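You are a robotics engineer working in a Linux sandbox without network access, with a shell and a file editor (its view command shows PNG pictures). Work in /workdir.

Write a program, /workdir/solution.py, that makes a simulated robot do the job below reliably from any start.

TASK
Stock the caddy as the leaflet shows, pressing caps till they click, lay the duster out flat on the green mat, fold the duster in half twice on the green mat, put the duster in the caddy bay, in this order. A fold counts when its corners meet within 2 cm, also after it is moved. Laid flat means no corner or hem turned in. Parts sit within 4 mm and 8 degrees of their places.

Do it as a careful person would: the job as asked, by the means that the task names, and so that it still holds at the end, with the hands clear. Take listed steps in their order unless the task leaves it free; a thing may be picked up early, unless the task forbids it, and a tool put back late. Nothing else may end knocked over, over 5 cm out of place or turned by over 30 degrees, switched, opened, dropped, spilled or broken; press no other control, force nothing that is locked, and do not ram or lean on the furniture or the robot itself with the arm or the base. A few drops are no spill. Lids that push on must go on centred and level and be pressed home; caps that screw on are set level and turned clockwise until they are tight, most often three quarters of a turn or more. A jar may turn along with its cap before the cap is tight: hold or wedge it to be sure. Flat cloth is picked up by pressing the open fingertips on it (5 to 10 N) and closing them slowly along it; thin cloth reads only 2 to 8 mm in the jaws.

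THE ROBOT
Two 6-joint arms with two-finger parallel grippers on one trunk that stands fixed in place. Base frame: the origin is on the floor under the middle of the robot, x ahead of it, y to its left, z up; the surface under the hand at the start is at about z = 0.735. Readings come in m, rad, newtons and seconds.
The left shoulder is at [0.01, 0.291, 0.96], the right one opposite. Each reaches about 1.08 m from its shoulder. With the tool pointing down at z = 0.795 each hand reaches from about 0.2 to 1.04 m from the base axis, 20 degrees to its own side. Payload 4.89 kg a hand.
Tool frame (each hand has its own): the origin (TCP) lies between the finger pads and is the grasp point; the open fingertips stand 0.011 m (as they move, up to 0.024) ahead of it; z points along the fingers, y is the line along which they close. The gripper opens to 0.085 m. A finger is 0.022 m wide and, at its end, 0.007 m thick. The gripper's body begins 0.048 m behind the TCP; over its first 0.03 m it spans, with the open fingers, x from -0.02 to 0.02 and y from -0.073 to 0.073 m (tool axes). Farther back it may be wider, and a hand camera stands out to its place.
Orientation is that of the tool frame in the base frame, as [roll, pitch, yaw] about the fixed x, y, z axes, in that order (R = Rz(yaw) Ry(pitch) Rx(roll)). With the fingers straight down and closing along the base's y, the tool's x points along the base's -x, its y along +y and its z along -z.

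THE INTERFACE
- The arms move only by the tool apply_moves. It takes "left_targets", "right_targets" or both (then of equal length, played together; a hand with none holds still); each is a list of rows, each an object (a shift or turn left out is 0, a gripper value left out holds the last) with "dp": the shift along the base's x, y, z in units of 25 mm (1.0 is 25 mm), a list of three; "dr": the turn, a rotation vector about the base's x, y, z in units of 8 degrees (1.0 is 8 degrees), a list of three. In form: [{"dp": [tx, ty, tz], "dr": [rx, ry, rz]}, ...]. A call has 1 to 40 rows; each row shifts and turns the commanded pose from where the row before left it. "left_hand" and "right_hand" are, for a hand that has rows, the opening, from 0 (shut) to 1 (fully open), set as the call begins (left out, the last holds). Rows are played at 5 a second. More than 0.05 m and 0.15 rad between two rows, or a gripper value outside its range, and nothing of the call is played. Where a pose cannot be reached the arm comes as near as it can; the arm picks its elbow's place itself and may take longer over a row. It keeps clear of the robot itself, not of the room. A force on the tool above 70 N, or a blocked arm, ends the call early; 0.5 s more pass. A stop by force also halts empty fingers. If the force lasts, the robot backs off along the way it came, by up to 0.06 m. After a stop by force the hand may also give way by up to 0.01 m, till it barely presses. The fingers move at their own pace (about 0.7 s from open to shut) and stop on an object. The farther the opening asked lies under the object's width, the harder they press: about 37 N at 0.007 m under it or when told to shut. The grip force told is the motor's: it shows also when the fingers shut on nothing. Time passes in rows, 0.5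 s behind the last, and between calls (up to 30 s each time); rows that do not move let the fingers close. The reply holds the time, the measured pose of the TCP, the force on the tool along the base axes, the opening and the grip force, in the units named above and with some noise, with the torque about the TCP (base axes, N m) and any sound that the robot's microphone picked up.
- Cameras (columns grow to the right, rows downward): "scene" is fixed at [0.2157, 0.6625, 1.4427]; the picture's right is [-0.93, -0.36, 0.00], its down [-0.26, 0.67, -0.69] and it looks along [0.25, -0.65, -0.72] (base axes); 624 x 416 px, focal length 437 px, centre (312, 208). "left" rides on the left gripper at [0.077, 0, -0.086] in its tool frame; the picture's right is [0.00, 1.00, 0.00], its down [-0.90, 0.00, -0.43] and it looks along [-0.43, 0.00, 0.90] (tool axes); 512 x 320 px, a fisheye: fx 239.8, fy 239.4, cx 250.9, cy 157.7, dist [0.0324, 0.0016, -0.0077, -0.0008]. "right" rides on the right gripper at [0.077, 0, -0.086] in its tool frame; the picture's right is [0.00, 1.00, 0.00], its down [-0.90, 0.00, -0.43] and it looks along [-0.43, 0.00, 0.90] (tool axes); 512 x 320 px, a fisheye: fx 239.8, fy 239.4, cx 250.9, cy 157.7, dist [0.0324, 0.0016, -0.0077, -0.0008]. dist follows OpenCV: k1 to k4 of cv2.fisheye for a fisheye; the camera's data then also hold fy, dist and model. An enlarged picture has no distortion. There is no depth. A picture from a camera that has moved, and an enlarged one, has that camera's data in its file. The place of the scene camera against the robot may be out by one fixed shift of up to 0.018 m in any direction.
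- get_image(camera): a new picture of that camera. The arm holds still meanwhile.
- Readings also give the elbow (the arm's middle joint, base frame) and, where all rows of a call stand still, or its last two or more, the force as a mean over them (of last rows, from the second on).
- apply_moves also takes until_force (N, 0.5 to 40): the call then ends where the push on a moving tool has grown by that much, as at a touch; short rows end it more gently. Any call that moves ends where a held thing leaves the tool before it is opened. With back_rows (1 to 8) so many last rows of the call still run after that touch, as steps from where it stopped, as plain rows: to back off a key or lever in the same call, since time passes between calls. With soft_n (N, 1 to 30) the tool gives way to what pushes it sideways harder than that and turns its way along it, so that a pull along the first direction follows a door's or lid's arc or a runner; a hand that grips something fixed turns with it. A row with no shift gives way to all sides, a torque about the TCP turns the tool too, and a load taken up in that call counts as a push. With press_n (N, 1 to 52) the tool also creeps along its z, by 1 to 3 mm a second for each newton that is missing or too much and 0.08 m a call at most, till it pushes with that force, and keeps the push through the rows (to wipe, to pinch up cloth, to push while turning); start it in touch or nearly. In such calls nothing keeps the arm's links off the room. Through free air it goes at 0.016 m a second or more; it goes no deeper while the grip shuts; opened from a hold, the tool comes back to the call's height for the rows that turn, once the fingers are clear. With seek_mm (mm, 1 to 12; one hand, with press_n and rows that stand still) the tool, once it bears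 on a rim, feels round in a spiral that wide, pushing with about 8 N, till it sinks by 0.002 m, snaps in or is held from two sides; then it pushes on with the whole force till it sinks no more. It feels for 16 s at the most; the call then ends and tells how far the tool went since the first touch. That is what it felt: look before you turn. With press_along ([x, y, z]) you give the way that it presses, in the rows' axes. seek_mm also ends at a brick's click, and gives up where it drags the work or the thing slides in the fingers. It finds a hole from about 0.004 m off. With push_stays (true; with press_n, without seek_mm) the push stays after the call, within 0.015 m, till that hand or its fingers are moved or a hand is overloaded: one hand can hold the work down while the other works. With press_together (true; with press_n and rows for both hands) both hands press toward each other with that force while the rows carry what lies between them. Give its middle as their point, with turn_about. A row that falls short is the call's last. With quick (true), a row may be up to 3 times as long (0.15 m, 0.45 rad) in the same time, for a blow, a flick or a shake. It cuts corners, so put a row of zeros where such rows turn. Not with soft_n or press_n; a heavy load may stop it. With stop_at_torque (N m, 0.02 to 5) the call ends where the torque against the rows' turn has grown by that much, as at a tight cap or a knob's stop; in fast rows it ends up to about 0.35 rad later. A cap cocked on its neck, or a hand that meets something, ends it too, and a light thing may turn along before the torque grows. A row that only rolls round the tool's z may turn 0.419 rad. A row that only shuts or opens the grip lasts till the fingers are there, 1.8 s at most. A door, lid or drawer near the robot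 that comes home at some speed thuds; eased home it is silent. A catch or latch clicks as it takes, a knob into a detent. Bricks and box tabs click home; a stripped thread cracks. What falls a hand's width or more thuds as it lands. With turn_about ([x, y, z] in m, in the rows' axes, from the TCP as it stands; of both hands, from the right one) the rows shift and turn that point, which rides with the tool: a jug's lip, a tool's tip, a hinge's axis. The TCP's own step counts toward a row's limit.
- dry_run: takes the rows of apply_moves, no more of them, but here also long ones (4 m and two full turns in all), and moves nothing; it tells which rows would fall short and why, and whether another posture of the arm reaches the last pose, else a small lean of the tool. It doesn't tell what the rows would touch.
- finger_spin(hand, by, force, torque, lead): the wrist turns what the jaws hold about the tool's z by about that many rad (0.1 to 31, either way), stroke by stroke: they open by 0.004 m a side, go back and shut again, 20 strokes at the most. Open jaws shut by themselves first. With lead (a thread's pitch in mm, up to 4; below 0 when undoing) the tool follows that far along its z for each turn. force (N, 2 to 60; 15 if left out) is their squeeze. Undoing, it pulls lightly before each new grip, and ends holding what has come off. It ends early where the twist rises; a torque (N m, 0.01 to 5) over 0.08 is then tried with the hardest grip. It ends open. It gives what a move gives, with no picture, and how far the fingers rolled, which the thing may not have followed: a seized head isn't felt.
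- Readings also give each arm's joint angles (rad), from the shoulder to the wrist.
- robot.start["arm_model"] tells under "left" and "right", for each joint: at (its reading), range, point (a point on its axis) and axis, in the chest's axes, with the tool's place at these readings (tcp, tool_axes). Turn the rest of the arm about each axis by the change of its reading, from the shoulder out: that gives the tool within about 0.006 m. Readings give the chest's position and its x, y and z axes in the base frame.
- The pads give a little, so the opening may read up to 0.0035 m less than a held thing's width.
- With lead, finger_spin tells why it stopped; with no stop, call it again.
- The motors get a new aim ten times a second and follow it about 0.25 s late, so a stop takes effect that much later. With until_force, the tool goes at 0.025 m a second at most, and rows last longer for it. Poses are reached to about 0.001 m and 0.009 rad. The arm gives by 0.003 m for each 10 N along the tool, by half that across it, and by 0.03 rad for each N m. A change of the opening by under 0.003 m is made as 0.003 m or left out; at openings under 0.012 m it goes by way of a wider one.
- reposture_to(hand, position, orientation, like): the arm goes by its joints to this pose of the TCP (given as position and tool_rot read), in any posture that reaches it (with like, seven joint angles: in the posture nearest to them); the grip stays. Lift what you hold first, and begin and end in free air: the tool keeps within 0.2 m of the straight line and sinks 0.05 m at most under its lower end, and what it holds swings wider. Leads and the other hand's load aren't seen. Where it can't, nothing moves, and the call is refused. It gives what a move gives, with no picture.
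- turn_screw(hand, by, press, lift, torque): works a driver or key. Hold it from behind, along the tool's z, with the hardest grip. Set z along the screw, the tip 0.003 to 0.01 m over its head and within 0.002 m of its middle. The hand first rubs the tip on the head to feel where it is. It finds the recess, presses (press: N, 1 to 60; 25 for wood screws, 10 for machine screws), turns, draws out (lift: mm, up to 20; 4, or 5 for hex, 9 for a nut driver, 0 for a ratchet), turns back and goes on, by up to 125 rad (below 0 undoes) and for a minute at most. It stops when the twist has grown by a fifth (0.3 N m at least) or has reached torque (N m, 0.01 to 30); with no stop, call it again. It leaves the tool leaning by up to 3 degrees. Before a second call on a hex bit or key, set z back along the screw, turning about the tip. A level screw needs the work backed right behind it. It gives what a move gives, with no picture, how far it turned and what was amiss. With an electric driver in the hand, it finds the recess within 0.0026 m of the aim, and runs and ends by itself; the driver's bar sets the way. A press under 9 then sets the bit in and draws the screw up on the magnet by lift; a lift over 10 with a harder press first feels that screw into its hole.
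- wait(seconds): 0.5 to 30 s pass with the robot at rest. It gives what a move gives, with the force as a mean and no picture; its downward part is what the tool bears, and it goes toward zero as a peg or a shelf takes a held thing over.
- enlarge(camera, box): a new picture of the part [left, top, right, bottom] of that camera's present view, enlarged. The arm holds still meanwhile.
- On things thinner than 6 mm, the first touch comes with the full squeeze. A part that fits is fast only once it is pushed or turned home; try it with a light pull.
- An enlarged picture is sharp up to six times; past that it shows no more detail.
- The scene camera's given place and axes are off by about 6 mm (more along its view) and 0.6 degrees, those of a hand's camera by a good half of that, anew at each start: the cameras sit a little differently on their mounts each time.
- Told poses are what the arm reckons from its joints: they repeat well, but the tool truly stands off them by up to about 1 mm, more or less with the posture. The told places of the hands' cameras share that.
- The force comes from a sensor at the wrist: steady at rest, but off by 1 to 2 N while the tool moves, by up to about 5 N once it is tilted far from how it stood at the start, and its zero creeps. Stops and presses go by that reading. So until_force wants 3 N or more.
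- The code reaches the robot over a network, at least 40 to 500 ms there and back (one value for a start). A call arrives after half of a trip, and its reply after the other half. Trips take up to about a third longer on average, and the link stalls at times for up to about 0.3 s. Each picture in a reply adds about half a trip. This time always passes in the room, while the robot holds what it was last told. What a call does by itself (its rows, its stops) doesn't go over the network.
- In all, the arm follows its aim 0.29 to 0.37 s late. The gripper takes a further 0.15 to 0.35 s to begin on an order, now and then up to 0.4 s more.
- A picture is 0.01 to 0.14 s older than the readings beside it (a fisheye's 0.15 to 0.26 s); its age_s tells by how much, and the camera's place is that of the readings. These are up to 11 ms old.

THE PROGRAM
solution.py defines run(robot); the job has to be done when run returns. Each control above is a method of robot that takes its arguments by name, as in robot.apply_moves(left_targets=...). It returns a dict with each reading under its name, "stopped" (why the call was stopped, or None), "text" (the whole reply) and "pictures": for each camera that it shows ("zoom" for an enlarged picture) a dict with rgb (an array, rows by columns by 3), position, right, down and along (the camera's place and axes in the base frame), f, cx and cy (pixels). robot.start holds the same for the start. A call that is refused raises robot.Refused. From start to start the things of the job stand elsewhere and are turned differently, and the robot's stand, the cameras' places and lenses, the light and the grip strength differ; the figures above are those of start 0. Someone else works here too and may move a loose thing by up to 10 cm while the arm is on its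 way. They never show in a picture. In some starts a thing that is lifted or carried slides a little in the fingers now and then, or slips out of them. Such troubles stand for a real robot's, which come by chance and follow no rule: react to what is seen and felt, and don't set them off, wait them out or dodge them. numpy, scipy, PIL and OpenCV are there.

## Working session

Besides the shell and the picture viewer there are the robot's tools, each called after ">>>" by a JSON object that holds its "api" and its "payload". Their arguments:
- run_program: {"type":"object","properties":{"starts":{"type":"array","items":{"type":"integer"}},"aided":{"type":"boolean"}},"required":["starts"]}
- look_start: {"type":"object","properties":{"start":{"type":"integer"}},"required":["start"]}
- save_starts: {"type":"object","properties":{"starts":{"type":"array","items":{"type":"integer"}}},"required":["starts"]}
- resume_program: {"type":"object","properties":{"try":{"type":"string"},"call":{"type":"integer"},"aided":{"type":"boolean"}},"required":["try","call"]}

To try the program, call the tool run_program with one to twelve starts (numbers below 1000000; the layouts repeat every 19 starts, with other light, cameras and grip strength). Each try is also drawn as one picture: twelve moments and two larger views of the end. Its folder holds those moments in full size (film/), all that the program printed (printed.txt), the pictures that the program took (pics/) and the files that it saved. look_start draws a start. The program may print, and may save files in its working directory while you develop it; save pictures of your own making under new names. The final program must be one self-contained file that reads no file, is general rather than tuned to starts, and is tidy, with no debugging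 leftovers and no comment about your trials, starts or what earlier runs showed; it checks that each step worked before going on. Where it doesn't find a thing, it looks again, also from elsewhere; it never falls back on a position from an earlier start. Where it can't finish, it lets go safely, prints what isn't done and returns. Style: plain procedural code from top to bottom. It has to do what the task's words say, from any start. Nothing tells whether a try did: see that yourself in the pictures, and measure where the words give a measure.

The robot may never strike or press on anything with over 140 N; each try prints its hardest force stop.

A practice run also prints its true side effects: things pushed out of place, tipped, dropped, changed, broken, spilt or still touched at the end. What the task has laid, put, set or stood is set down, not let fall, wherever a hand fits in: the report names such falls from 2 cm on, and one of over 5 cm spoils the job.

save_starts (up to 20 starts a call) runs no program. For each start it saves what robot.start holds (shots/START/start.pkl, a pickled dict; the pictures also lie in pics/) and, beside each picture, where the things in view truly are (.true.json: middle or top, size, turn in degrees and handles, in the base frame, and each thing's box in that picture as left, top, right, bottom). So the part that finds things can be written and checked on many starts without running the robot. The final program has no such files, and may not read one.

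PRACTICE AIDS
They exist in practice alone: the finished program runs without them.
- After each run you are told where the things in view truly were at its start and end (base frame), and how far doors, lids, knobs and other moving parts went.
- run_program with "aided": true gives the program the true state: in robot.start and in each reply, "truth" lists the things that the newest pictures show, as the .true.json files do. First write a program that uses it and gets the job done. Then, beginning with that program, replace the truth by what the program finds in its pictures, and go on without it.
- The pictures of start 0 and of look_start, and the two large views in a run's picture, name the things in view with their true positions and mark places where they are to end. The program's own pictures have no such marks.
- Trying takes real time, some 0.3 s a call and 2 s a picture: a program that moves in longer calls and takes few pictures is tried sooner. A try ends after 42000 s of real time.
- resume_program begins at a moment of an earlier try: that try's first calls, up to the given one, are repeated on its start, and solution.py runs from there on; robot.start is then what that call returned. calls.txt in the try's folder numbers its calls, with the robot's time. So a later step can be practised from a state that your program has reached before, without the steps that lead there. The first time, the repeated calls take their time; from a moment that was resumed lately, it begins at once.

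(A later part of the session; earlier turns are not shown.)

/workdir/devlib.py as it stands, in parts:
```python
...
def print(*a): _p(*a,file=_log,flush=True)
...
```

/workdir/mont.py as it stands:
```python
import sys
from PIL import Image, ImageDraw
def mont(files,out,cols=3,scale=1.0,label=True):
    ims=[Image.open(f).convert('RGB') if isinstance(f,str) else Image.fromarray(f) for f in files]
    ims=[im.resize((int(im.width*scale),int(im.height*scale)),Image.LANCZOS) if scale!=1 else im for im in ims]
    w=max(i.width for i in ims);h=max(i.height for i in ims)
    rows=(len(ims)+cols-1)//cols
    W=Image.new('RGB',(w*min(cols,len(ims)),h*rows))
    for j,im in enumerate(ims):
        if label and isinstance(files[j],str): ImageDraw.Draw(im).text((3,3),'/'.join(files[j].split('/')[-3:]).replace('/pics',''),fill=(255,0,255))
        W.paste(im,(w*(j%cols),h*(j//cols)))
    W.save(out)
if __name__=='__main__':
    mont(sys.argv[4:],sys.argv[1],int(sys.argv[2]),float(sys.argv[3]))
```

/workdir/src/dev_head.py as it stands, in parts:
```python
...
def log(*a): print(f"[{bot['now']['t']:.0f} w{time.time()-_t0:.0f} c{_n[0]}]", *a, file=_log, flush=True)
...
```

```bash
cd /workdir && cat src/p2_parts.py
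```

```text
# ---------------------------------------------------------------- shapes of the rigid things

def turned(*pieces):
    """A round thing as convex pieces, each given by its paint and its (height, radius) steps in mm."""
    circle = np.array([heading(k * np.pi / 12) for k in range(24)])
    return [(name, np.vstack([r * circle + z * UP for z, r in steps]) / 1000) for name, *steps in pieces]


def block(xs, ys, zs):
    return np.array([[x, y, z] for x in xs for y in ys for z in zs]) / 1000


# lead: how far it slides into its place. grip and waist: where to hold it standing and lying.
PARTS = {
    "bottle": dict(socket=0, lead=0.014, grip=0.058, waist=0.040, width=0.034, shape=turned(
        (None, (0, 17), (22, 17)), ("teal", (22, 17), (60, 17)), (None, (60, 17), (68, 17), (72.5, 13)),
        ("black", (72.5, 6.5), (82, 6.3), (88, 5)))),
    "bottle cap": dict(socket=0, lead=0.016, onto="bottle", seat=0.0725, grip=0.028, waist=0.0125, width=0.027, shape=turned(
        ("teal", (0, 13.3), (21.5, 13.3), (25, 11.5)))),
    "tube": dict(socket=1, lead=0.014, grip=0.055, waist=0.033, width=0.028, shape=turned(
        (None, (0, 14), (23, 14)), ("red", (23, 14), (50, 14)), (None, (50, 14), (57, 14)),
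        (None, (57, 11.5), (64, 11.5), (70, 9)))),
    "tube cap": dict(socket=1, lead=0.013, onto="tube", seat=0.057, grip=0.027, waist=0.010, width=0.031, shape=turned(
        ("red", (0, 15.4), (18.5, 15.4), (20, 14.5)))),
    "brush": dict(socket=2, lead=0.014, grip=0.071, waist=0.024, width=0.021, shape=turned(
        ("brown", (0, 11), (39, 11)), ("brown", (39, 11), (42, 14), (45, 14)), (None, (45, 10.3), (56.5, 10.3)),
        ("black", (56.5, 10.2), (70, 10.2), (79, 9.3)))),
    "brush cap": dict(socket=2, lead=0.035, onto="brush", seat=0.045, grip=0.036, waist=0.020, width=0.028, shape=turned(
        ("green", (0, 14), (37.5, 14), (40, 12.5)))),
    "blower": dict(socket=3, lead=0.014, grip=0.061, waist=0.046, width=0.042, shape=turned(
        ("orange", (0, 13.3), (18, 13.3)),
        ("orange", (18, 13.3), (27, 18.5), (37, 21), (46, 21.5), (56, 19.8), (66, 15), (72.5, 4.5)),
        ("black", (72.5, 4.3), (104, 2)))),
}

# The caddy's own axes start under the middle of the bay, with x toward the sockets.
SOCKETS = np.array([[125.7, 74.0, 6.0], [125.7, 26.0, 6.0], [125.7, -18.2, 6.0], [125.7, -68.3, 6.0]]) / 1000
CADDY = [("blue", block((-101, 101), (-101, 101), (0, 24.8))), ("blue", block((101, 150), (-101, 101), (0, 5))),
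         *[("blue", turned((None, (0, radius), (14, radius)))[0][1] + socket)
           for socket, radius in zip(SOCKETS, (21, 18, 15, 17.5))]]

# Ways in which a fit may shift and turn a thing.
SHIFT_X, SHIFT_Y, SHIFT_Z, TURN_X, TURN_Y, TURN_Z = np.eye(6)


# ---------------------------------------------------------------- fitting shapes to pictures

def thing(shape, place, axes):
    return {"shape": shape, "place": np.array(place, float), "axes": axes}


def nudged(item, change):
    return thing(item["shape"], item["place"] + change[:3], Rotation.from_rotvec(change[3:]).as_matrix() @ item["axes"])


def point_of(item, own):
    return item["place"] + own @ item["axes"].T


def paints_of(item):
    return sorted({name for name, _ in item["shape"] if name})


def mask_of(view, name):
    """Where the picture shows that paint; the lettering on the labels is filled in."""
    if name not in view:
        view[name] = paint(view["colour"], name)
        if name in ("teal", "red"):
            across = 1 + 2 * round(0.0012 * len(view[name]) / view["size"])
            brush = cv2.getStructuringElement(cv2.MORPH_ELLIPSE, (across, across))
            view[name] = cv2.morphologyEx(view[name].astype(np.uint8), cv2.MORPH_CLOSE, brush) > 0
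    return view[name]


def beyond(view, item, name, pixels):
    """How far, in mm, each pixel lies outside what the thing would show of that paint."""
    eye = (view["origin"] - item["place"]) @ item["axes"][:, 2]
    outside = np.full(len(pixels), 1e3)
    for own_name, points in sorted(item["shape"], key=lambda piece: -abs(piece[1][:, 2].mean() - eye)):
        sides = ConvexHull(project(view, point_of(item, points))).equations
        off = (pixels @ sides[:, :2].T + sides[:, 2]).max(1)
        outside = np.minimum(outside, off) if own_name == name else np.maximum(outside, -off)
    depth = (point_of(item, item["shape"][-1][1].mean(0) / 2) - view["origin"]) @ view["axes"][:, 2]
    return outside * 1000 * depth / view["f"]


def borders(view, item, within):
    """For each of the thing's paints, the pixels on that paint's border close to where it is expected."""
    found = []
    for name in paints_of(item):
        mask = mask_of(view, name)
        border = ndimage.binary_dilation(mask) & ~ndimage.binary_erosion(mask, border_value=1)
        pixels = np.argwhere(border)[:, ::-1].astype(float)
        pixels = pixels[np.abs(beyond(view, item, name, pixels)) < within]
        found.append((name, pixels[::1 + len(pixels) // 300]))
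    return found


def fit(views, item, freedoms, reach=8.0):
    """Move the thing, in the ways that it is free to, until its outlines lie on those in the pictures."""
    ways = np.array(freedoms) * [1e-3, 1e-3, 1e-3, 0.02, 0.02, 0.02]
    for within in (reach, reach / 2.5, reach / 6):
        seen = [(view, *border) for view in views for border in borders(view, item, within)]

        def misses(amounts):
            moved = nudged(item, amounts @ ways)
            return np.concatenate([0.05 * amounts, *(beyond(view, moved, name, pixels) for view, name, pixels in seen)])

        best = least_squares(misses, np.zeros(len(ways)), loss="cauchy", f_scale=within / 4, max_nfev=12)
        item = nudged(item, best.x @ ways)
    return item


def pixels_round(view, item):
    corners = project(view, point_of(item, np.vstack([points for _, points in item["shape"]])))
    low, high = corners.min(0), corners.max(0)
    return np.stack(np.meshgrid(*np.linspace(1.2 * low - 0.2 * high, 1.2 * high - 0.2 * low, 48).T), -1).reshape(-1, 2)


def likeness(views, item):
    """From 0 to 1, how well the pictures show the thing at that place."""
    common = either = 0
    for view in views:
        pixels = pixels_round(view, item)
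        for name in paints_of(item):
            painted = sample(mask_of(view, name).astype(np.uint8), pixels[None])[0] > 0
            off = beyond(view, item, name, pixels)
            common += (painted & (off < 0)).sum()
            either += ((off < 0) | (painted & (off < 5))).sum()
    return common / max(either, 1)


def floor_at(point):
    """The height of the table, or of the bay's floor if the point is over it."""
    caddy = bot["caddy"]
    own = (point - caddy["place"]) @ caddy["axes"]
    return caddy["place"][2] + 0.006 if np.abs(own[:2]).max() < 0.096 else TABLE


def lying_axes(way):
    return np.array([-UP, heading(way + np.pi / 2), heading(way)]).T


def lies(item):
    return abs(item["axes"][2, 2]) < 0.7


def middle_of(item):
    return point_of(item, item["shape"][-1][1][:, 2].max() / 2 * UP)


def refit(views, item, reach=8.0):
    """The part fitted anew where it rests, with its likeness."""
    item = fit(views, item, [SHIFT_X, SHIFT_Y, TURN_Z] if lies(item) else [SHIFT_X, SHIFT_Y], reach)
    return dict(item, likeness=likeness(views, item))


def centred_on(view, item, name, pixel):
    """The thing slid along the table until what it shows of that paint is centred on the pixel."""
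    pixels = pixels_round(view, item)
    shown = pixels[beyond(view, item, name, pixels) < 0.5]
    if len(shown) == 0:
        return item
    z = middle_of(item)[2]
    return dict(item, place=item["place"] + on_level(view, pixel, z) - on_level(view, shown.mean(0), z))


def sightings(views, name):
    """Every patch of the part's paint in the first view, taken as that part standing and as that part lying."""
    view, shape = views[0], PARTS[name]["shape"]
    main = next(paint_name for paint_name, _ in shape if paint_name)
    height, radius = shape[-1][1][:, 2].max(), max(points[:, 0].max() for _, points in shape)
    labels, count = ndimage.label(ndimage.binary_closing(mask_of(view, main), iterations=3))
    found = []
    for k in range(1, count + 1):
        pixels = np.argwhere(labels == k)[:, ::-1]
        spot = on_level(view, pixels.mean(0), TABLE + height / 2)
        if not 0.6e-4 < len(pixels) * (length(spot - view["origin"]) / view["f"]) ** 2 < 35e-4:
            continue
        foot = at_height(spot, floor_at(spot))
        guesses = [thing(shape, foot + radius * UP - height / 2 * heading(way), lying_axes(way))
                   for way in np.arange(12) * np.pi / 6]
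        upright, *fallen = [centred_on(view, item, main, pixels.mean(0)) for item in [thing(shape, foot, np.eye(3)), *guesses]]
        found += [refit(views, upright), refit(views, max(fallen, key=lambda item: likeness(views, item)))]
    return found


# ---------------------------------------------------------------- finding the caddy and the parts

def locate_caddy(hand):
    """Look for the caddy from high up; its lettering tells which end is the bay."""
    for x, y in ((0.48, -0.05), (0.50, -0.25), (0.50, 0.15), (0.65, -0.10)):
        spot = np.array([x, y, TABLE])
        colour, places = plan_view(look_from(hand, spot, 0.55, 0.0, 0.15, field=1.5), spot, 0.33, TABLE + 0.015, 0.003)
        blue = largest(ndimage.binary_opening(paint(colour, "blue"), iterations=2))
        if blue.sum() < 1000:
            continue
        spot = places[blue].mean(0)
        view = look_from(hand, spot, 0.48, easy_yaw(hand, spot), 0.1)
        colour, places = plan_view(view, spot, 0.22, TABLE + 0.02, 0.002)
        blue = largest(ndimage.binary_opening(paint(colour, "blue"), iterations=2))
        if blue.sum() < 5000:
            continue
        centre, sides, angle = cv2.minAreaRect((places[blue][:, :2] * 1000).astype(np.float32))
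        way = np.radians(angle) + (np.pi / 2 if sides[1] > sides[0] else 0.0)
        ends = [thing(CADDY, at_height(np.array(centre) / 1000, TABLE + 0.001) - 0.0245 * heading(w), spin(w))
                for w in (way, way + np.pi)]
        letters = np.array([[[u, v, 0.006] for u in np.arange(-0.01, 0.01, 0.001) for v in np.arange(-0.03, 0.03, 0.001)]])
        caddy = min(ends, key=lambda end: sample(mask_of(view, "blue").astype(np.uint8),
                                                 project(view, point_of(end, letters))).sum())
        caddy = fit([view], caddy, [SHIFT_X, SHIFT_Y, TURN_Z], 16.0)
        log("caddy", caddy["place"].round(4), likeness([view], caddy))
        if likeness([view], caddy) > 0.75:
            bot["caddy"] = caddy
            return view
    raise RuntimeError("the caddy is not to be seen")


def calibrate(hand):
    """From several looks at the caddy, find where it stands, the camera's colour cast and how the camera sits on the hand."""
    views = [locate_caddy(hand)]
    blue = np.median(views[0]["colour"][mask_of(views[0], "blue")], axis=0)
    bot["balance"][hand] = bot["balance"][hand] * (np.array([0.737, 1.0, 1.328]) * blue[1] / blue).astype(np.float32)
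    caddy = bot["caddy"]
    for swing, aside in ((-1.4, 0.06), (-0.4, -0.07), (0.4, 0.07), (1.4, -0.06)):
        yaw = easy_yaw(hand, caddy["place"]) + swing
        spot = point_of(caddy, np.array([0.025, 0.0, 0.0])) + aside * heading(yaw + np.pi / 2) - 0.03 * heading(yaw)
        views.append(look_from(hand, spot, 0.30, yaw, 0.25, field=1.5))
    spread = np.array([0.003] * 3 + [0.006] * 3 + [0.02, 0.02, 0.0, 0.008, 0.008, 0.2])
    change = np.zeros(12)
    for within in (14.0, 5.0, 2.0):
        seen = [borders(corrected(view, change[:6]), nudged(caddy, change[6:]), within)[0][1] for view in views]

        def misses(amounts):
            moved = nudged(caddy, (amounts * spread)[6:])
            return np.concatenate([0.3 * amounts, *(beyond(corrected(view, (amounts * spread)[:6]), moved, "blue", pixels)
                                                    for view, pixels in zip(views, seen))])

        best = least_squares(misses, change / np.maximum(spread, 1e-9), loss="cauchy", f_scale=within / 4, max_nfev=15)
        change = best.x * spread
    log("calibrated", hand, (change * 1000).round(1), np.median(np.abs(best.fun)).round(2))
    bot["mount"][hand], bot["caddy"] = change[:6], nudged(caddy, change[6:])


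def track_caddy():
    """Look at the caddy and fit it anew; None if the picture's blue does not keep to its outline."""
    view = look("right", point_of(bot["caddy"], np.array([0.025, 0.0, 0.0])), 0.35)
    caddy = fit([view], bot["caddy"], [SHIFT_X, SHIFT_Y, TURN_Z], 10.0)
    pixels = np.argwhere(largest(mask_of(view, "blue")))[::17, ::-1].astype(float)
    if len(pixels) < 200:
        return None
    off = beyond(view, caddy, "blue", pixels)
    log("track", ((caddy["place"] - bot["caddy"]["place"]) * 1000).round(1), (length(point_of(caddy, SOCKETS) - point_of(bot["caddy"], SOCKETS)).max() * 1000).round(1), (off > 2).mean().round(3), (np.abs(off) < 4).mean().round(3))
    return caddy if (off > 2).mean() < 0.015 and (np.abs(off) < 4).mean() > 0.01 else None


def caddy_stayed():
    """Look whether the caddy still stands where it did; if not, find it anew."""
    caddy = track_caddy()
    if caddy and length(point_of(caddy, SOCKETS) - point_of(bot["caddy"], SOCKETS)).max() < 0.007:
        return True
    calibrate("right")
    return False


def socket_point(name, height=0.0):
    return point_of(bot["caddy"], SOCKETS[PARTS[name]["socket"]] + height * UP)


def inspect(name, spot):
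    """Look at a spot from aslant and from above; the part if it is there, and the view from above."""
    yaw = easy_yaw("right", spot)
    rivals = [other for other in PARTS if PARTS[other]["socket"] == PARTS[name]["socket"] and other not in bot["stocked"]]

    def at_spot(views):
        return [(item["likeness"] - 0.02 * lies(item), other, item) for other in rivals for item in sightings(views, other)
                if length((middle_of(item) - spot)[:2]) < 0.035]

    for toward in (yaw, yaw + 1.6, yaw - 1.6):
        views = [look_from("right", spot, 0.30, yaw, 0.5, toward, 0.5), look_from("right", spot, 0.33, yaw)]
        found = at_spot(views)
        log("inspect", name, [(other, lies(item), round(merit, 2)) for merit, other, item in found])
        if any(merit > 0.7 for merit, _, _ in found) or all(merit < 0.8 for merit, _, _ in at_spot(views[1:])):
            break
    if all(merit < 0.6 for merit, _, _ in found):
        propped = [(other, fit(views, item, np.eye(6))) for _, other, item in found]
        found += [(likeness(views, item) - 0.15, other, item) for other, item in propped]
        log("propped", [(other, item["axes"][2, 2].round(2), item["place"][2].round(3), round(merit, 2)) for merit, other, item in found[len(propped):]])
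    merit, other, item = max(found, key=lambda entry: entry[0], default=(0.0, None, None))
    return (item, views[1]) if other == name and merit > 0.5 else None
< truncated lines 291-375 >
...     turns = [turn for turn in wrap(bearing(item["axes"][:, 2]) - easy + np.array([0.0, np.pi])) if abs(turn) < 2.7]
    outward = unit(at_height(item["place"] - [0.06, -0.42, 0.0], 0.0)) * (1 if length(item["place"][:2]) > 0.6 else -1)
    for slant in (0.0, 0.25, 0.45):
        ways = [(easy + turn, slant * np.sign(heading(easy + turn) @ outward)) for turn in turns
                if lies(item) or not slant or abs(heading(easy + turn) @ outward) > 0.7]
        ways.sort(key=lambda way: crowding(plan, grip_on(name, item, *way), opening) + 0.05 * abs(way[0] - easy))
        for way in ways[:6]:
            if reachable(*({"right": shifted(grip_on(name, item, *way), rise * UP)} for rise in (0.14, 0.07, 0.0))):
                return way
    raise RuntimeError(f"the {name} is out of reach")


def grasp(name, item, plan):
    """Close the right hand on the part from above and lift it; returns how it sits in the tool's axes."""
    part = PARTS[name]
    opening = min(OPEN, part["width"] + 0.026)
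    yaw, lean = way_to_grip(name, item, plan, opening)
    move({"right": raised(grip_on(name, item, yaw, lean), 0.90)}, jaws={"right": opening})
    stay(["right"], 1)
    item = refit([look("right", middle_of(item), 0.13)], item)
    log("hover", name, round(item["likeness"], 2), "yaw", round(yaw, 1), lean, "crowd", round(crowding(plan, grip_on(name, item, yaw, lean), opening), 2))
    log_error(name, item)
    if item["likeness"] < 0.5:
        return None
    if lies(item):
        yaw += wrap(bearing(item["axes"][:, 2]) - yaw, np.pi)
    goal = grip_on(name, item, yaw, lean)
    move({"right": raised(goal, goal[2] + (0.9 - goal[2]) * 0.7)}, step=0.02)
    there = not feel({"right": goal}, 5) and refit([look("right", middle_of(item), 0.12)], item)
    log("down", there and (round(there["likeness"], 2), ((there["place"] - item["place"]) * 1000).round(1)))
    if there and there["likeness"] > 0.45 and length(there["place"] - item["place"]) < 0.004:
        set_jaws({"right": part["width"] - 0.008})
        log("gripped", gap("right"), bot["now"]["right_grip_force"])
        if holds_part() and gap("right") < part["width"] + 0.004:
            start = here("right")
            axes = tool_axes(start)
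            own = thing(item["shape"], (item["place"] - start[:3]) @ axes * [1, 0, 1], axes.T @ item["axes"])
            kept = move({"right": shifted(start, 0.02 * UP)}, {"right": shifted(start, 0.135 * UP)}, step=0.03)
            return own if kept else None
    set_jaws({"right": opening})
    move({"right": raised(here("right"), CLEAR)})
    return None


def holds_part():
    return bot["now"]["right_grip_force"] > 4 and gap("right") > 0.012


def in_hand(own, where=None):
    where = here("right") if where is None else where
    axes = tool_axes(where)
    return thing(own["shape"], where[:3] + axes @ own["place"], axes @ own["axes"])


def check_hold(name, own):
    """Look whether the held part has slid or swung between the pads; how it sits now, or None if that is unclear."""
    held, start = in_hand(own), here("right")
    axes = tool_axes(start)
    view = look("right", middle_of(held), 0.12)
    swing = [*np.cross(axes[:, 1], held["place"] - start[:3]) * 20, *axes[:, 1]]
    best, merit = held, likeness([view], held) + 0.04
    for freedoms, doubt in (([-SHIFT_Z], 0.0), ([-SHIFT_Z, swing], 0.08)):
        fitted = fit([view], held, freedoms, 10.0)
        log("hold", round(likeness([view], held), 2), round(likeness([view], fitted), 2), ((middle_of(fitted) - middle_of(held)) @ axes * 1000).round(1), np.degrees(Rotation.from_matrix(fitted["axes"] @ held["axes"].T).as_rotvec() @ axes[:, 1]).round(1), gap("right"))
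        if likeness([view], fitted) - doubt > merit:
            best, merit = fitted, likeness([view], fitted)
    log_held(name, held)
    if merit < 0.52:
        return None
    return thing(own["shape"], (best["place"] - start[:3]) @ axes, axes.T @ best["axes"])


def pose_to_set(own, point, yaw):
    """The pose at which the held part stands upright with its foot at the point."""
    axis = own["axes"][:, 2]
    where = pose([0.0, 0.0, 0.0], yaw, np.arctan2(-axis[0], -axis[2]))
    where[:3] = point - in_hand(own, where)["place"]
    return where


def release(width):
    set_jaws({"right": width + 0.016})
    start = here("right")
    move({"right": shifted(start, 0.05 * UP)}, {"right": raised(start, CLEAR)}, step=0.03)


def clear_spots():
    """Free places, each with a yaw, for turning a part over; the freest first."""
    spots = []
    for centre in np.array([[0.50, -0.25, TABLE], [0.48, 0.12, TABLE]]):
        plan = clutter(look_from("right", centre, 0.58, 0.0, field=1.2), centre)
        for x in np.arange(-0.12, 0.16, 0.03):
            for y in np.arange(-0.15, 0.16, 0.03):
                for yaw in np.arange(-1.5, 2.0, 0.5):
                    spot = centre + [x, y, 0.025]
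                    crowd = sum(crowding(plan, pose(spot, yaw, lean), width)
                                for lean, width in ((-0.8, 0.0), (0.0, OPEN), (0.8, 0.04)))
                    spots.append((crowd + 0.1 * length(spot - centre), spot, yaw))
        spots.sort(key=lambda entry: entry[0])
        log("spots", [(round(c, 2), p.round(2), y) for c, p, y in spots[:2]])
        if spots[0][0] < 0.05:
            break
    return [(spot, yaw) for _, spot, yaw in spots[:40]]


def set_aside(name, own, spots, turn_over):
    """Set the held part down in a free place; to turn it over, grip it again aslant and give it a quarter turn."""
    part = PARTS[name]
    sense = -1 if own["axes"][0, 2] > 0.7 else 1

    def leaning(spot, yaw, lean):
        where = pose([0.0, 0.0, 0.0], yaw, sense * lean * np.pi / 4)
        where[:3] = spot - 0.015 * tool_axes(where)[:, 2]
        return {"right": where}

    for spot, yaw in spots:
        if reachable(leaning(spot + 0.15 * UP, yaw, 0), leaning(spot, yaw, -1), leaning(spot + 0.05 * UP, yaw, 1)):
            break
    else:
        raise RuntimeError(f"there is no room to set the {name} down")
    if not move({"right": pose(at_height(spot, 0.90), yaw)}, {"right": pose(spot + 0.075 * UP, yaw)}):
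        return spot
    feel({"right": pose(at_height(spot, TABLE + 0.02), yaw)}, 4)
    spot = at_height(spot, TABLE + max(0.018, part["width"] / 2 + 0.003))
    log("laid", spot.round(4), force("right"), sense)
    set_jaws({"right": part["width"] + 0.008})
    if turn_over and not play(route([leaning(spot, yaw, -k / 4) for k in range(1, 5)], turn=0.1), until_force=10):
        set_jaws({"right": part["width"] - 0.008})
        log("regrip", gap("right"))
        aloft = at_height(spot, TABLE + part["waist"] + 0.025)
        if move(*(leaning(aloft, yaw, k / 2) for k in range(-2, 3)), turn=0.1):
            for _ in range(2):
                if here("right")[2] > aloft[2]:
                    feel(leaning(at_height(spot, TABLE + 0.008), yaw, 1), 4)
        log("stood", here("right")[2].round(4), force("right"))
    set_jaws({"right": part["width"] + 0.02})
    move({"right": shifted(here("right"), 0.06 * UP - 0.04 * tool_axes(here("right"))[:, 2])},
         {"right": pose(at_height(spot, CLEAR), yaw)}, step=0.03)
    return spot


def open_end_first(item):
    """The lying cap with its axis pointing away from the end that shows the dark bore."""
    middle, easy = middle_of(item), easy_yaw("right", item["place"])
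    flipped = thing(item["shape"], 2 * middle - item["place"], spin(np.pi) @ item["axes"])
    best = (0.0, item)
    for facing, other in ((item, flipped), (flipped, item)):
        toward = bearing(facing["axes"][:, 2])
        if best[0] > 0.8 or not reachable({"right": viewpoint(middle, 0.3, easy, 0.6, toward)}):
            continue
        view = look_from("right", middle, 0.3, easy, 0.6, toward, 0.35)
        facing = refit([view], facing)
        disc = np.array([[[x, y, 0.0] for x in (-0.004, -0.002, 0.0, 0.002) for y in (-0.003, 0.0, 0.003)]])
        end, side = [np.median(sample(view["colour"], project(view, points)).max(-1))
                     for points in (point_of(facing, disc), middle + 0.013 * UP + disc)]
        log("end", round(facing["likeness"], 2), round(end / side, 2))
        best = max(best, (facing["likeness"], facing if end < 0.52 * side else other), key=lambda entry: entry[0])
    return best[1]


def head_first(view, item):
    """The lying bottle or tube with its axis pointing from its white foot to its darker head."""
    span = 2 * item["shape"][1][1][:, 2].mean()
    flipped = thing(item["shape"], point_of(item, span * UP), item["axes"] * [1, -1, -1])
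    patch = block([0], range(-4, 5), np.arange(-9, -2) + 1000 * span)[None]
    log("head", [np.percentile(sample(view["colour"], project(view, point_of(way, patch))), 15).round() for way in (item, flipped)])
    return min(item, flipped, key=lambda way: np.percentile(sample(view["colour"], project(view, point_of(way, patch))), 15))


def pick_up(name, guess):
    """Get the part into the right hand, upright; returns how it sits there."""
    for _ in range(8):
        item, view = find(name, guess)
        if lies(item) and name in ("bottle", "tube"):
            item = head_first(view, item)
        guess = middle_of(item)
        plan = clutter(view, guess, item)
        if lies(item) and "onto" in PARTS[name]:
            item = open_end_first(item)
        spots = clear_spots() if lies(item) else None
        own = grasp(name, item, plan)
        if own and spots:
            guess = set_aside(name, own, spots, True)
        elif own:
            return own
    raise RuntimeError(f"the {name} can't be picked up")


def row_yaw():
    """A yaw at which the fingers close across the row of sockets."""
    easy = easy_yaw("right", bot["caddy"]["place"])
    return easy + wrap(bearing(bot["caddy"]["axes"][:, 1]) - easy, np.pi)


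def hover_over_socket(name, own):
    """Carry the part over its socket, following the caddy if that has been moved; False if the part is lost on the way."""
    for last in (False, False, True):
        start = here("right")
        over = pose_to_set(own, at_height(socket_point(name), 0.875), row_yaw())
        if not move({"right": shifted(start, UP * max(0.0, over[2] - start[2]))}, {"right": over}, ease=0.3):
            return False
        stay(["right"], 1)
        if last or caddy_stayed():
            return holds_part()


def put_in(name, own):
    """Set the held part into its socket, or the held cap onto its part; False if it is lost or won't go in."""
    part = PARTS[name]
    seat = part.get("seat", 0.0)
    for aside in ((0.0, 0.0), (0.003, 0.0), (-0.003, 0.0), (0.0, 0.003), (0.0, -0.003)):
        own = hover_over_socket(name, own) and check_hold(name, own)
        if not own:
            return False
        log_caddy(name)
        goal = pose_to_set(own, socket_point(name, seat) + spin(row_yaw()) @ [*aside, 0.0], row_yaw())
        if not move({"right": shifted(goal, (part["lead"] + 0.012) * UP)}, step=0.03):
            return False
        feel({"right": shifted(goal, -0.004 * UP)}, 4)
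        log("touch", ((here("right") - goal)[:3] * 1000).round(1), force("right"))
        for _ in range(5):
            before = here("right")[2]
            if before - goal[2] < 0.002 or not holds_part():
                break
            stay(["right"], 4, press_n=10, soft_n=1, press_along=[0.0, 0.0, -1.0])
            log("ease", ((here("right") - goal)[:3] * 1000).round(1), force("right"))
            if before - here("right")[2] < 0.0003:
                break
        if not holds_part():
            return False
        if here("right")[2] - goal[2] < 0.45 * part["lead"]:
            release(part["width"])
            return True
    return False


def press_cap(name):
    """Push on the cap's top with the shut fingertips, harder each time, until it clicks."""
    top = pose(socket_point(name, PARTS[name]["seat"] + PARTS[name]["shape"][-1][1][:, 2].max() + 0.024), row_yaw())
    move({"right": shifted(top, 0.05 * UP)}, {"right": shifted(top, 0.014 * UP)}, jaws={"right": 0.006}, step=0.03)
    clicks = bot["clicks"]
    feel({"right": shifted(top, -0.006 * UP)}, 4)
    for newtons in (25, 35, 45, 52, 52):
        stay(["right"], 5, press_n=newtons)
        log("press", newtons, ((here("right") - top)[:3] * 1000).round(1), force("right"))
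        if bot["clicks"] > clicks or here("right")[2] < top[2] - 0.005:
            break
    move({"right": shifted(here("right"), 0.05 * UP)}, step=0.03)


def in_place(name):
    """Look across the row of sockets: does the part stand in its place?"""
    part = PARTS[name]
    easy = easy_yaw("right", bot["caddy"]["place"])
    across = easy + wrap(bearing(bot["caddy"]["axes"][:, 0]) - easy, np.pi)
    go_and_face("right", socket_point(name, 0.04), 0.30, across, 0.5)
    if not caddy_stayed():
        go_and_face("right", socket_point(name, 0.04), 0.30, across, 0.5)
    expected = thing(part["shape"], socket_point(name, part.get("seat", 0.0)), bot["caddy"]["axes"])
    view = look("right", middle_of(expected), 0.14)
    seen = refit([view], expected)
    log("in place?", name, round(seen["likeness"], 2), ((seen["place"] - expected["place"]) * 1000).round(1))
    return seen["likeness"] > 0.5 and length(seen["place"] - expected["place"]) < 0.004


def straighten(name):
    """Grip what stands in the part's socket and ease it up and down, in case it is wedged aslant."""
    body = PARTS[PARTS[name].get("onto", name)]
    grip = pose(socket_point(name, body["grip"] + 0.004), row_yaw())
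    move({"right": raised(grip, CLEAR)}, {"right": shifted(grip, 0.07 * UP)}, jaws={"right": body["width"] + 0.035})
    if not feel({"right": grip}, 5):
        set_jaws({"right": body["width"] - 0.004})
        move({"right": shifted(grip, 0.005 * UP)}, {"right": shifted(grip, 0.001 * UP)}, step=0.002)
    release(body["width"] + 0.01)


def settled(name):
    """Does the part stand in its place, if need be after being straightened?"""
    if in_place(name):
        return True
    straighten(name)
    return in_place(name)


def place_part(name):
    guess = None
    for _ in range(8):
        own = pick_up(name, guess)
        if put_in(name, own) and settled(name):
            return
        guess = None
        if holds_part():
            guess = set_aside(name, own, clear_spots(), "onto" in PARTS[name])
            calibrate("right")
    raise RuntimeError(f"the {name} won't go into its place")


def stock_caddy():
    for name, part in PARTS.items():
        clicks = bot["clicks"]
        place_part(name)
        for _ in range(4 if "onto" in part else 0):
            press_cap(name)
            log("CLICKS", bot["clicks"] - clicks)
            if bot["clicks"] > clicks:
                break
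            if not settled(name):
                place_part(name)
        if "onto" in part and bot["clicks"] == clicks:
            print(f"not done: the {name} did not click")
        bot["stocked"].append(name)
        log_placed(name)
```

```bash
cd /workdir && ls runs/089_start99/ | head -30; ls runs/089_start99/pics | head -40; cat sv.py
```

```text
calls.txt
clutter_070.png
clutter_106.png
clutter_150.png
clutter_207.png
film
film.png
log.txt
mat_029.png
mat_033.png
pics
printed.txt
solution.py
views
000_left.json
000_left.png
000_right.json
000_right.png
000_scene.json
000_scene.png
006_zoom.json
006_zoom.png
011_zoom.json
011_zoom.png
016_zoom.json
016_zoom.png
020_zoom.json
020_zoom.png
025_zoom.json
025_zoom.png
030_zoom.json
030_zoom.png
035_zoom.json
035_zoom.png
039_zoom.json
039_zoom.png
045_zoom.json
045_zoom.png
050_zoom.json
050_zoom.png
055_zoom.json
055_zoom.png
060_zoom.json
060_zoom.png
064_zoom.json
064_zoom.png
069_zoom.json
069_zoom.png
074_zoom.json
074_zoom.png
079_zoom.json
079_zoom.png
083_zoom.json
083_zoom.png
import sys,pickle,cv2,numpy as np
from mont import mont
# sv.py cols size RUN:n,n,n RUN:n ...
cols,size=int(sys.argv[1]),int(sys.argv[2]); ims=[]
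for a in sys.argv[3:]:
    run,ns=a.split(':')
    for n in ns.split(','):
        d=pickle.load(open(f'runs/{run}/views/{int(n):03d}.pkl','rb')); im=cv2.resize(cv2.imdecode(d['png'],1),(size,size),interpolation=cv2.INTER_AREA)
        cv2.putText(im,run.split('start')[-1]+':'+n,(4,14),0,0.45,(255,0,255),1); ims.append(im)
mont(ims,'v/b.png',cols)
```

```bash
cd /workdir && sed -n 288,378p src/p2_parts.py; ls runs/089_start99/views | tr '\n' ' '
```

```text
        log("propped", [(other, item["axes"][2, 2].round(2), item["place"][2].round(3), round(merit, 2)) for merit, other, item in found[len(propped):]])
    merit, other, item = max(found, key=lambda entry: entry[0], default=(0.0, None, None))
    return (item, views[1]) if other == name and merit > 0.5 else None


def find(name, guess=None):
    """Find a loose part: at the guess, then in the pictures at hand, then in new ones from all round."""
    found = guess is not None and inspect(name, guess)
    if found:
        return found
    lookouts = [(0.55, -0.30, 0.3), (0.38, -0.16, 1.2), (0.72, -0.16, 0.6), (0.72, -0.46, 0.0), (0.38, -0.46, -0.9),
                (0.55, -0.30, -1.2), (0.52, 0.05, 0.9), (0.35, -0.30, 2.0), (0.78, -0.30, 0.3), (0.55, -0.62, -0.5),
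                (0.52, 0.25, 1.0), (0.55, -0.10, 2.0)]
    views, tried = list(bot["survey"]), []
    for lookout in [None, *lookouts]:
        if lookout:
            views = [look_from("right", np.array([*lookout[:2], 0.76]), 0.50, lookout[2], 0.55, field=0.85)]
            bot["survey"] = bot["survey"][-5:] + views
        seen = [(item["likeness"] * (0.55 if lies(item) and name != "brush cap" else 1.0), middle_of(item))
                for view in views for item in sightings([view], name)]
        for merit, spot in sorted(seen, key=lambda entry: -entry[0]):
            taken = tried + [socket_point(other, 0.04) for other in bot["stocked"]]
            if merit < 0.35 or any(length((spot - other)[:2]) < 0.025 for other in taken):
                continue
            tried.append(spot)
            found = spot[0] > 0.15 and length(spot[:2] - [0.06, -0.42]) < 0.92 and inspect(name, spot)
            if found:
                return found
    raise RuntimeError(f"the {name} is not to be found")


def clutter(view, centre, item=None):
    """Blurred plans of what stands round the centre, leaving out the given part, and of the duster."""
    colour, places = plan_view(view, centre, 0.42, TABLE + 0.01, 0.003)
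    _, saturation, brightness = tint(colour)
    level = np.log(brightness + 10)
    edges = ndimage.maximum_filter(level, 3) - ndimage.minimum_filter(level, 3) > 0.25
    mat = ndimage.binary_dilation(paint(colour, "mat"), iterations=2)
    seen = ndimage.binary_erosion(brightness > 0, iterations=3)
    busy = (edges | (saturation > 0.45) | paint(colour, "blue") | paint(colour, "black")) & ~mat & seen
    if item:
        whole = dict(item, shape=[("any", points) for _, points in item["shape"]])
        busy &= beyond(view, whole, "any", project(view, places).reshape(-1, 2)).reshape(busy.shape) > 7
    log_picture("clutter", colour * (1 - 0.6 * busy[..., None]))
    return ndimage.gaussian_filter(busy + 0.2 * ~seen, 2.5), ndimage.gaussian_filter(1.0 * paint(colour, "yellow"), 1.0), places[0, 0]


# The gripper's knuckles, body and camera, in the tool's axes.
HAND = np.vstack([block((-20, 0, 20), range(-70, 71, 14), (-48, -70)), block(range(40, 101, 15), (-22, 0, 22), (-66, -95)),
                  block(range(-40, 41, 20), range(-40, 41, 20), range(-95, -230, -25))])


def forearm(where):
    """Points along the underside of the right wrist and forearm, which hang low when the fingers lean outward."""
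    wrist = where[:3] - 0.242 * tool_axes(where)[:, 2]
    outward = heading(easy_yaw("right", wrist))
    aside = np.cross(outward, UP)
    joint = wrist + 0.1 * unit(np.cross(tool_axes(where)[:, 2], aside))
    return joint + block((-30, 20), range(0, 161, 40), [-55]) @ np.array([outward, aside, UP])


def crowding(plan, where, opening):
    """How much of the clutter lies under the low parts of the right arm at that pose, and how much cloth between its pads."""
    busy, cloth, corner = plan
    reach = opening * 500
    fingers = block((-11, 0, 11), (-reach - 10, -reach, reach, reach + 10), (20, 0, -20))
    points, between = (where[:3] + own @ tool_axes(where).T
                       for own in (np.vstack([fingers, HAND]), block([0], np.linspace(-reach, reach, 31), [0])))
    points = np.vstack([points, forearm(where)])
    lowness = np.clip((TABLE + 0.13 - points[:, 2]) / 0.1, 0, 1) ** 2 + 0.1 * (points[:, 2] < TABLE + 0.125)
    return (lowness @ ndimage.map_coordinates(busy, ((corner - points)[:, :2] / 0.003).T, order=1, cval=0.2)
            + 3 * ndimage.map_coordinates(cloth, ((corner - between)[:, :2] / 0.003).T, order=1).sum())


# ---------------------------------------------------------------- stocking the caddy

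def grip_on(name, item, yaw, lean):
    if lies(item):
        return pose(point_of(item, PARTS[name]["waist"] * UP) + 0.015 * UP, yaw, lean)
    return pose(point_of(item, PARTS[name]["grip"] * UP), yaw, lean)


def way_to_grip(name, item, plan, opening):
    """The least crowded yaw that is in reach, with a lean where the upright hand does not get there."""
    easy = easy_yaw("right", item["place"])
    turns = np.arange(-2.2, 2.21, 0.2)
    if lies(item):
        turns = [turn for turn in wrap(bearing(item["axes"][:, 2]) - easy + np.array([0.0, np.pi])) if abs(turn) < 2.7]
    outward = unit(at_height(item["place"] - [0.06, -0.42, 0.0], 0.0)) * (1 if length(item["place"][:2]) > 0.6 else -1)
    for slant in (0.0, 0.25, 0.45):
        ways = [(easy + turn, slant * np.sign(heading(easy + turn) @ outward)) for turn in turns
005.pkl 009.pkl 013.pkl 017.pkl 021.pkl 025.pkl 029.pkl 033.pkl 038.pkl 042.pkl 046.pkl 050.pkl 054.pkl 058.pkl 062.pkl 066.pkl 070.pkl 074.pkl 077.pkl 082.pkl 083.pkl 096.pkl 097.pkl 102.pkl 106.pkl 110.pkl 113.pkl 118.pkl 119.pkl 127.pkl 128.pkl 138.pkl 142.pkl 146.pkl 150.pkl 154.pkl 157.pkl 162.pkl 163.pkl 170.pkl 171.pkl 180.pkl 181.pkl 188.pkl 189.pkl 196.pkl 197.pkl 207.pkl 217.pkl 221.pkl 225.pkl 229.pkl 233.pkl 237.pkl 241.pkl 245.pkl 
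```

```bash
cd /workdir && python3 sv.py 4 300 089_start99:66,70,74,77,82,83,96,97,127,162,207,221
```

```text
(no output)
```

View /workdir/v/b.png

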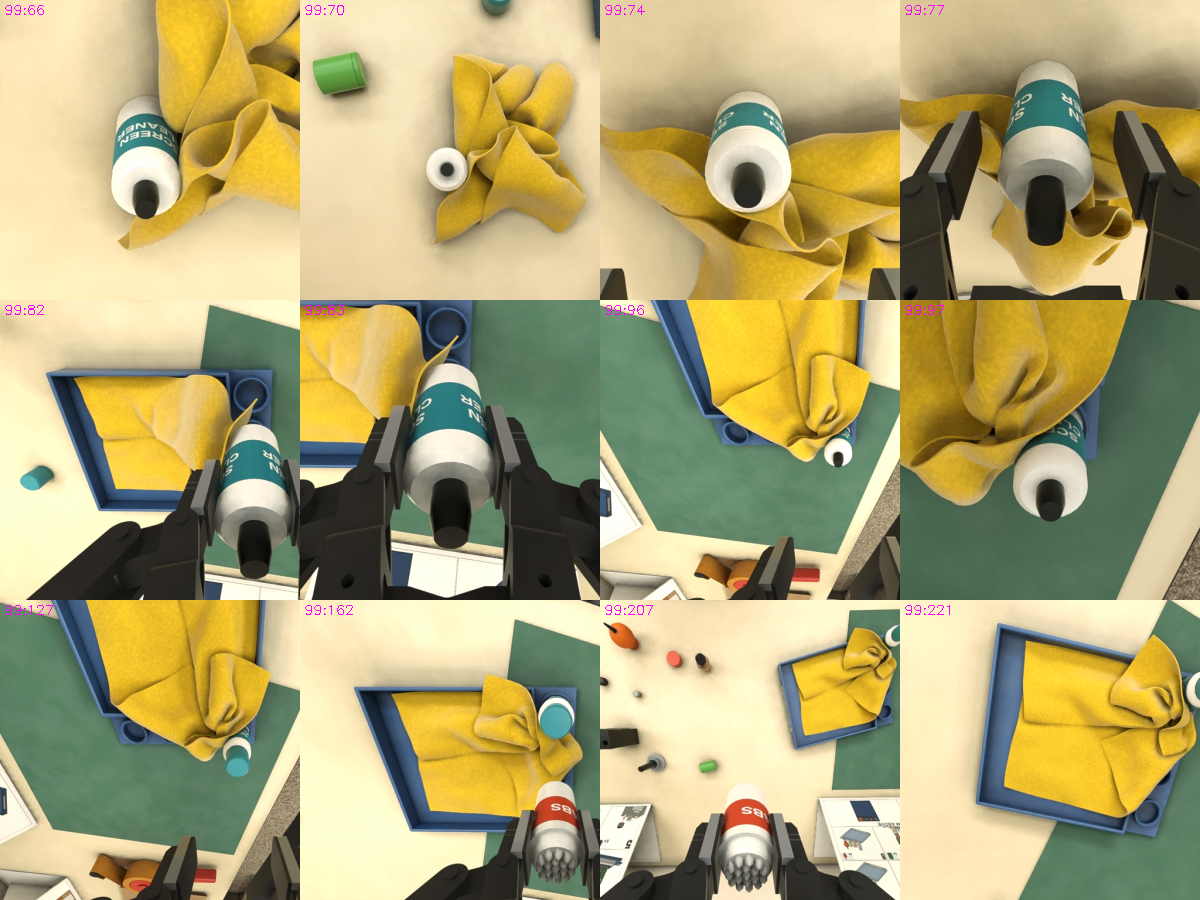

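```bash
cd /workdir && python3 - <<'E'
import glob,re,collections,numpy as np
G=collections.defaultdict(list)
for f in sorted(glob.glob('runs/0[5-9]*/log.txt')):
    name=None
    for l in open(f):
        m=re.search(r'hover ([a-z ]+) [\d.]+ yaw (\S+) (\S+) crowd (\S+)',l)
        if m: name=m[1]; cr=float(m[4])
        m=re.search(r'\] gripped (\S+) (\S+)',l)
        if m and name: G[name].append((float(m[1]),float(m[2]),cr,f[5:18]))
for n,L in G.items():
    a=np.array([x[0] for x in L]); print(n,len(a),np.percentile(a,[0,5,25,50,75,95,100]).round(4))
    print('   top',[(x[0],x[1],x[2],x[3]) for x in sorted(L)[-4:]])
    print('   crowd',[(x[0],x[1],x[2],x[3]) for x in sorted(L,key=lambda x:x[2])[-5:] if x[2]>2])
E
```

```text
bottle 72 [0.032  0.0323 0.0325 0.0328 0.0329 0.0335 0.0343]
   top [(0.0338, 25.0, 11.05, '056_start23/l'), (0.0343, 20.6, 20.12, '066_start61/l'), (0.0343, 28.2, 16.49, '057_start42/l'), (0.0343, 29.9, 18.41, '089_start99/l')]
   crowd [(0.0329, 39.8, 17.74, '081_start90/l'), (0.0343, 29.9, 18.41, '089_start99/l'), (0.0329, 31.3, 18.87, '057_start52/l'), (0.0327, 21.0, 19.23, '056_start25/l'), (0.0343, 20.6, 20.12, '066_start61/l')]
bottle cap 62 [0.0262 0.0263 0.0265 0.0267 0.0268 0.0269 0.0269]
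   top [(0.0269, 35.0, 1.66, '056_start37/l'), (0.0269, 38.5, 0.65, '057_start44/l'), (0.0269, 43.9, 0.01, '066_start68/l'), (0.0269, 44.0, 0.16, '054_start10/l')]
   crowd [(0.0269, 23.5, 3.63, '056_start35/l')]
tube 60 [0.0275 0.0275 0.0276 0.0277 0.0281 0.0281 0.0282]
   top [(0.0281, 40.2, 0.19, '066_start52/l'), (0.0281, 41.7, 0.17, '081_start90/l'), (0.0281, 42.1, 0.09, '066_start65/l'), (0.0282, 19.4, 0.0, '057_start31/l')]
   crowd []
tube cap 57 [0.0303 0.0304 0.0304 0.0307 0.0308 0.0309 0.031 ]
   top [(0.0309, 30.3, 0.07, '081_start76/l'), (0.0309, 36.2, 0.11, '056_start0/lo'), (0.0309, 43.7, 0.11, '066_start68/l'), (0.031, 37.4, 0.06, '066_start38/l')]
   crowd [(0.0308, 28.1, 2.57, '089_start108/'), (0.0309, 20.3, 2.82, '057_start51/l'), (0.0307, 35.6, 2.91, '066_start70/l'), (0.0304, 28.1, 3.31, '056_start32/l'), (0.0308, 21.8, 3.47, '054_start13/l')]
brush 56 [0.0203 0.0205 0.0207 0.0208 0.0208 0.0209 0.0209]
   top [(0.0209, 31.1, 0.0, '066_start63/l'), (0.0209, 34.8, 0.0, '057_start42/l'), (0.0209, 39.1, 0.0, '066_start38/l'), (0.0209, 44.3, 0.07, '089_start110/')]
   crowd []
brush cap 114 [0.0265 0.0267 0.0272 0.0273 0.0276 0.0277 0.0278]
   top [(0.0278, 17.9, 0.0, '057_start30/l'), (0.0278, 18.0, 0.73, '057_start30/l'), (0.0278, 22.4, 0.14, '089_start107/'), (0.0278, 23.2, 0.0, '089_start107/')]
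   crowd [(0.0276, 34.6, 3.89, '066_start70/l'), (0.0276, 28.2, 3.94, '056_start32/l'), (0.0277, 21.7, 4.09, '054_start13/l'), (0.0272, 21.3, 4.12, '089_start108/'), (0.0275, 20.5, 4.17, '057_start51/l')]
blower 54 [0.0364 0.0367 0.0371 0.0372 0.0376 0.0381 0.0385]
   top [(0.0381, 10.9, 0.0, '066_start41/l'), (0.0381, 11.0, 0.0, '057_start42/l'), (0.0384, 8.3, 0.0, '089_start109/'), (0.0385, 10.3, 0.01, '054_start6/lo')]
   crowd []
```

```bash
cd /workdir && for r in 066_start61 057_start42 081_start90 057_start52 056_start25; do echo $r; grep -A8 "hover bottle 0" runs/$r/log.txt | head -9 | cut -c1-110| grep -E "hover|down|gripped|hold" | head -4; done
```

```text
066_start61
[91 w136 c74] hover bottle 0.77 yaw 1.5 0.0 crowd 20.12
[96 w149 c77] down (np.float64(0.89), array([ 0.3, -0.2,  0. ]))
[103 w190 c78] gripped 0.0343 20.6
[110 w239 c83] hold 0.85 0.86 [-0.  -0.  -0.6] 0.0 0.0343
057_start42
[110 w142 c74] hover bottle 0.82 yaw 1.5 0.0 crowd 16.49
[116 w154 c77] down (np.float64(0.9), array([ 0.5, -0. ,  0. ]))
[123 w187 c78] gripped 0.0343 28.2
[130 w241 c83] hold 0.68 0.79 [0.  0.  5.2] 0.0 0.0341
081_start90
[103 w163 c70] hover bottle 0.7 yaw -1.5 -0.0 crowd 0.0
[109 w172 c73] down (np.float64(0.8), array([-0. , -0.5,  0. ]))
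[112 w177 c74] gripped 0.0324 40.3
057_start52
[88 w124 c70] hover bottle 0.69 yaw -1.5 -0.0 crowd 0.0
[94 w132 c73] down (np.float64(0.81), array([ 0.1, -0.2,  0. ]))
[97 w136 c74] gripped 0.0329 31.9
056_start25
[80 w84 c70] hover bottle 0.78 yaw 1.0 0.0 crowd 0.02
[85 w90 c73] down (np.float64(0.9), array([-0.2,  0.3,  0. ]))
[88 w93 c74] gripped 0.0324 21.0
```

```bash
cd /workdir && python3 sv.py 4 280 066_start61:77,82,83,96 057_start42:77,82,83,96 2>&1 | tail -1; ls runs/066_start61/views runs/057_start42/views | grep -E "^(08|09)" | tr '\n' ' '
```

```text
FileNotFoundError: [Errno 2] No such file or directory: 'runs/066_start61/views/096.pkl'
082.pkl 083.pkl 090.pkl 091.pkl 098.pkl 099.pkl 082.pkl 083.pkl 091.pkl 092.pkl 
```

```bash
cd /workdir && python3 sv.py 4 280 066_start61:77,82,83,91 057_start42:77,82,83,92
```

```text
Traceback (most recent call last):
  File "/workdir/sv.py", line 8, in <module>
    d=pickle.load(open(f'runs/{run}/views/{int(n):03d}.pkl','rb')); im=cv2.resize(cv2.imdecode(d['png'],1),(size,size),interpolation=cv2.INTER_AREA)
                  ~~~~^^^^^^^^^^^^^^^^^^^^^^^^^^^^^^^^^^^^^^^^^^^
FileNotFoundError: [Errno 2] No such file or directory: 'runs/057_start42/views/092.pkl'
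```

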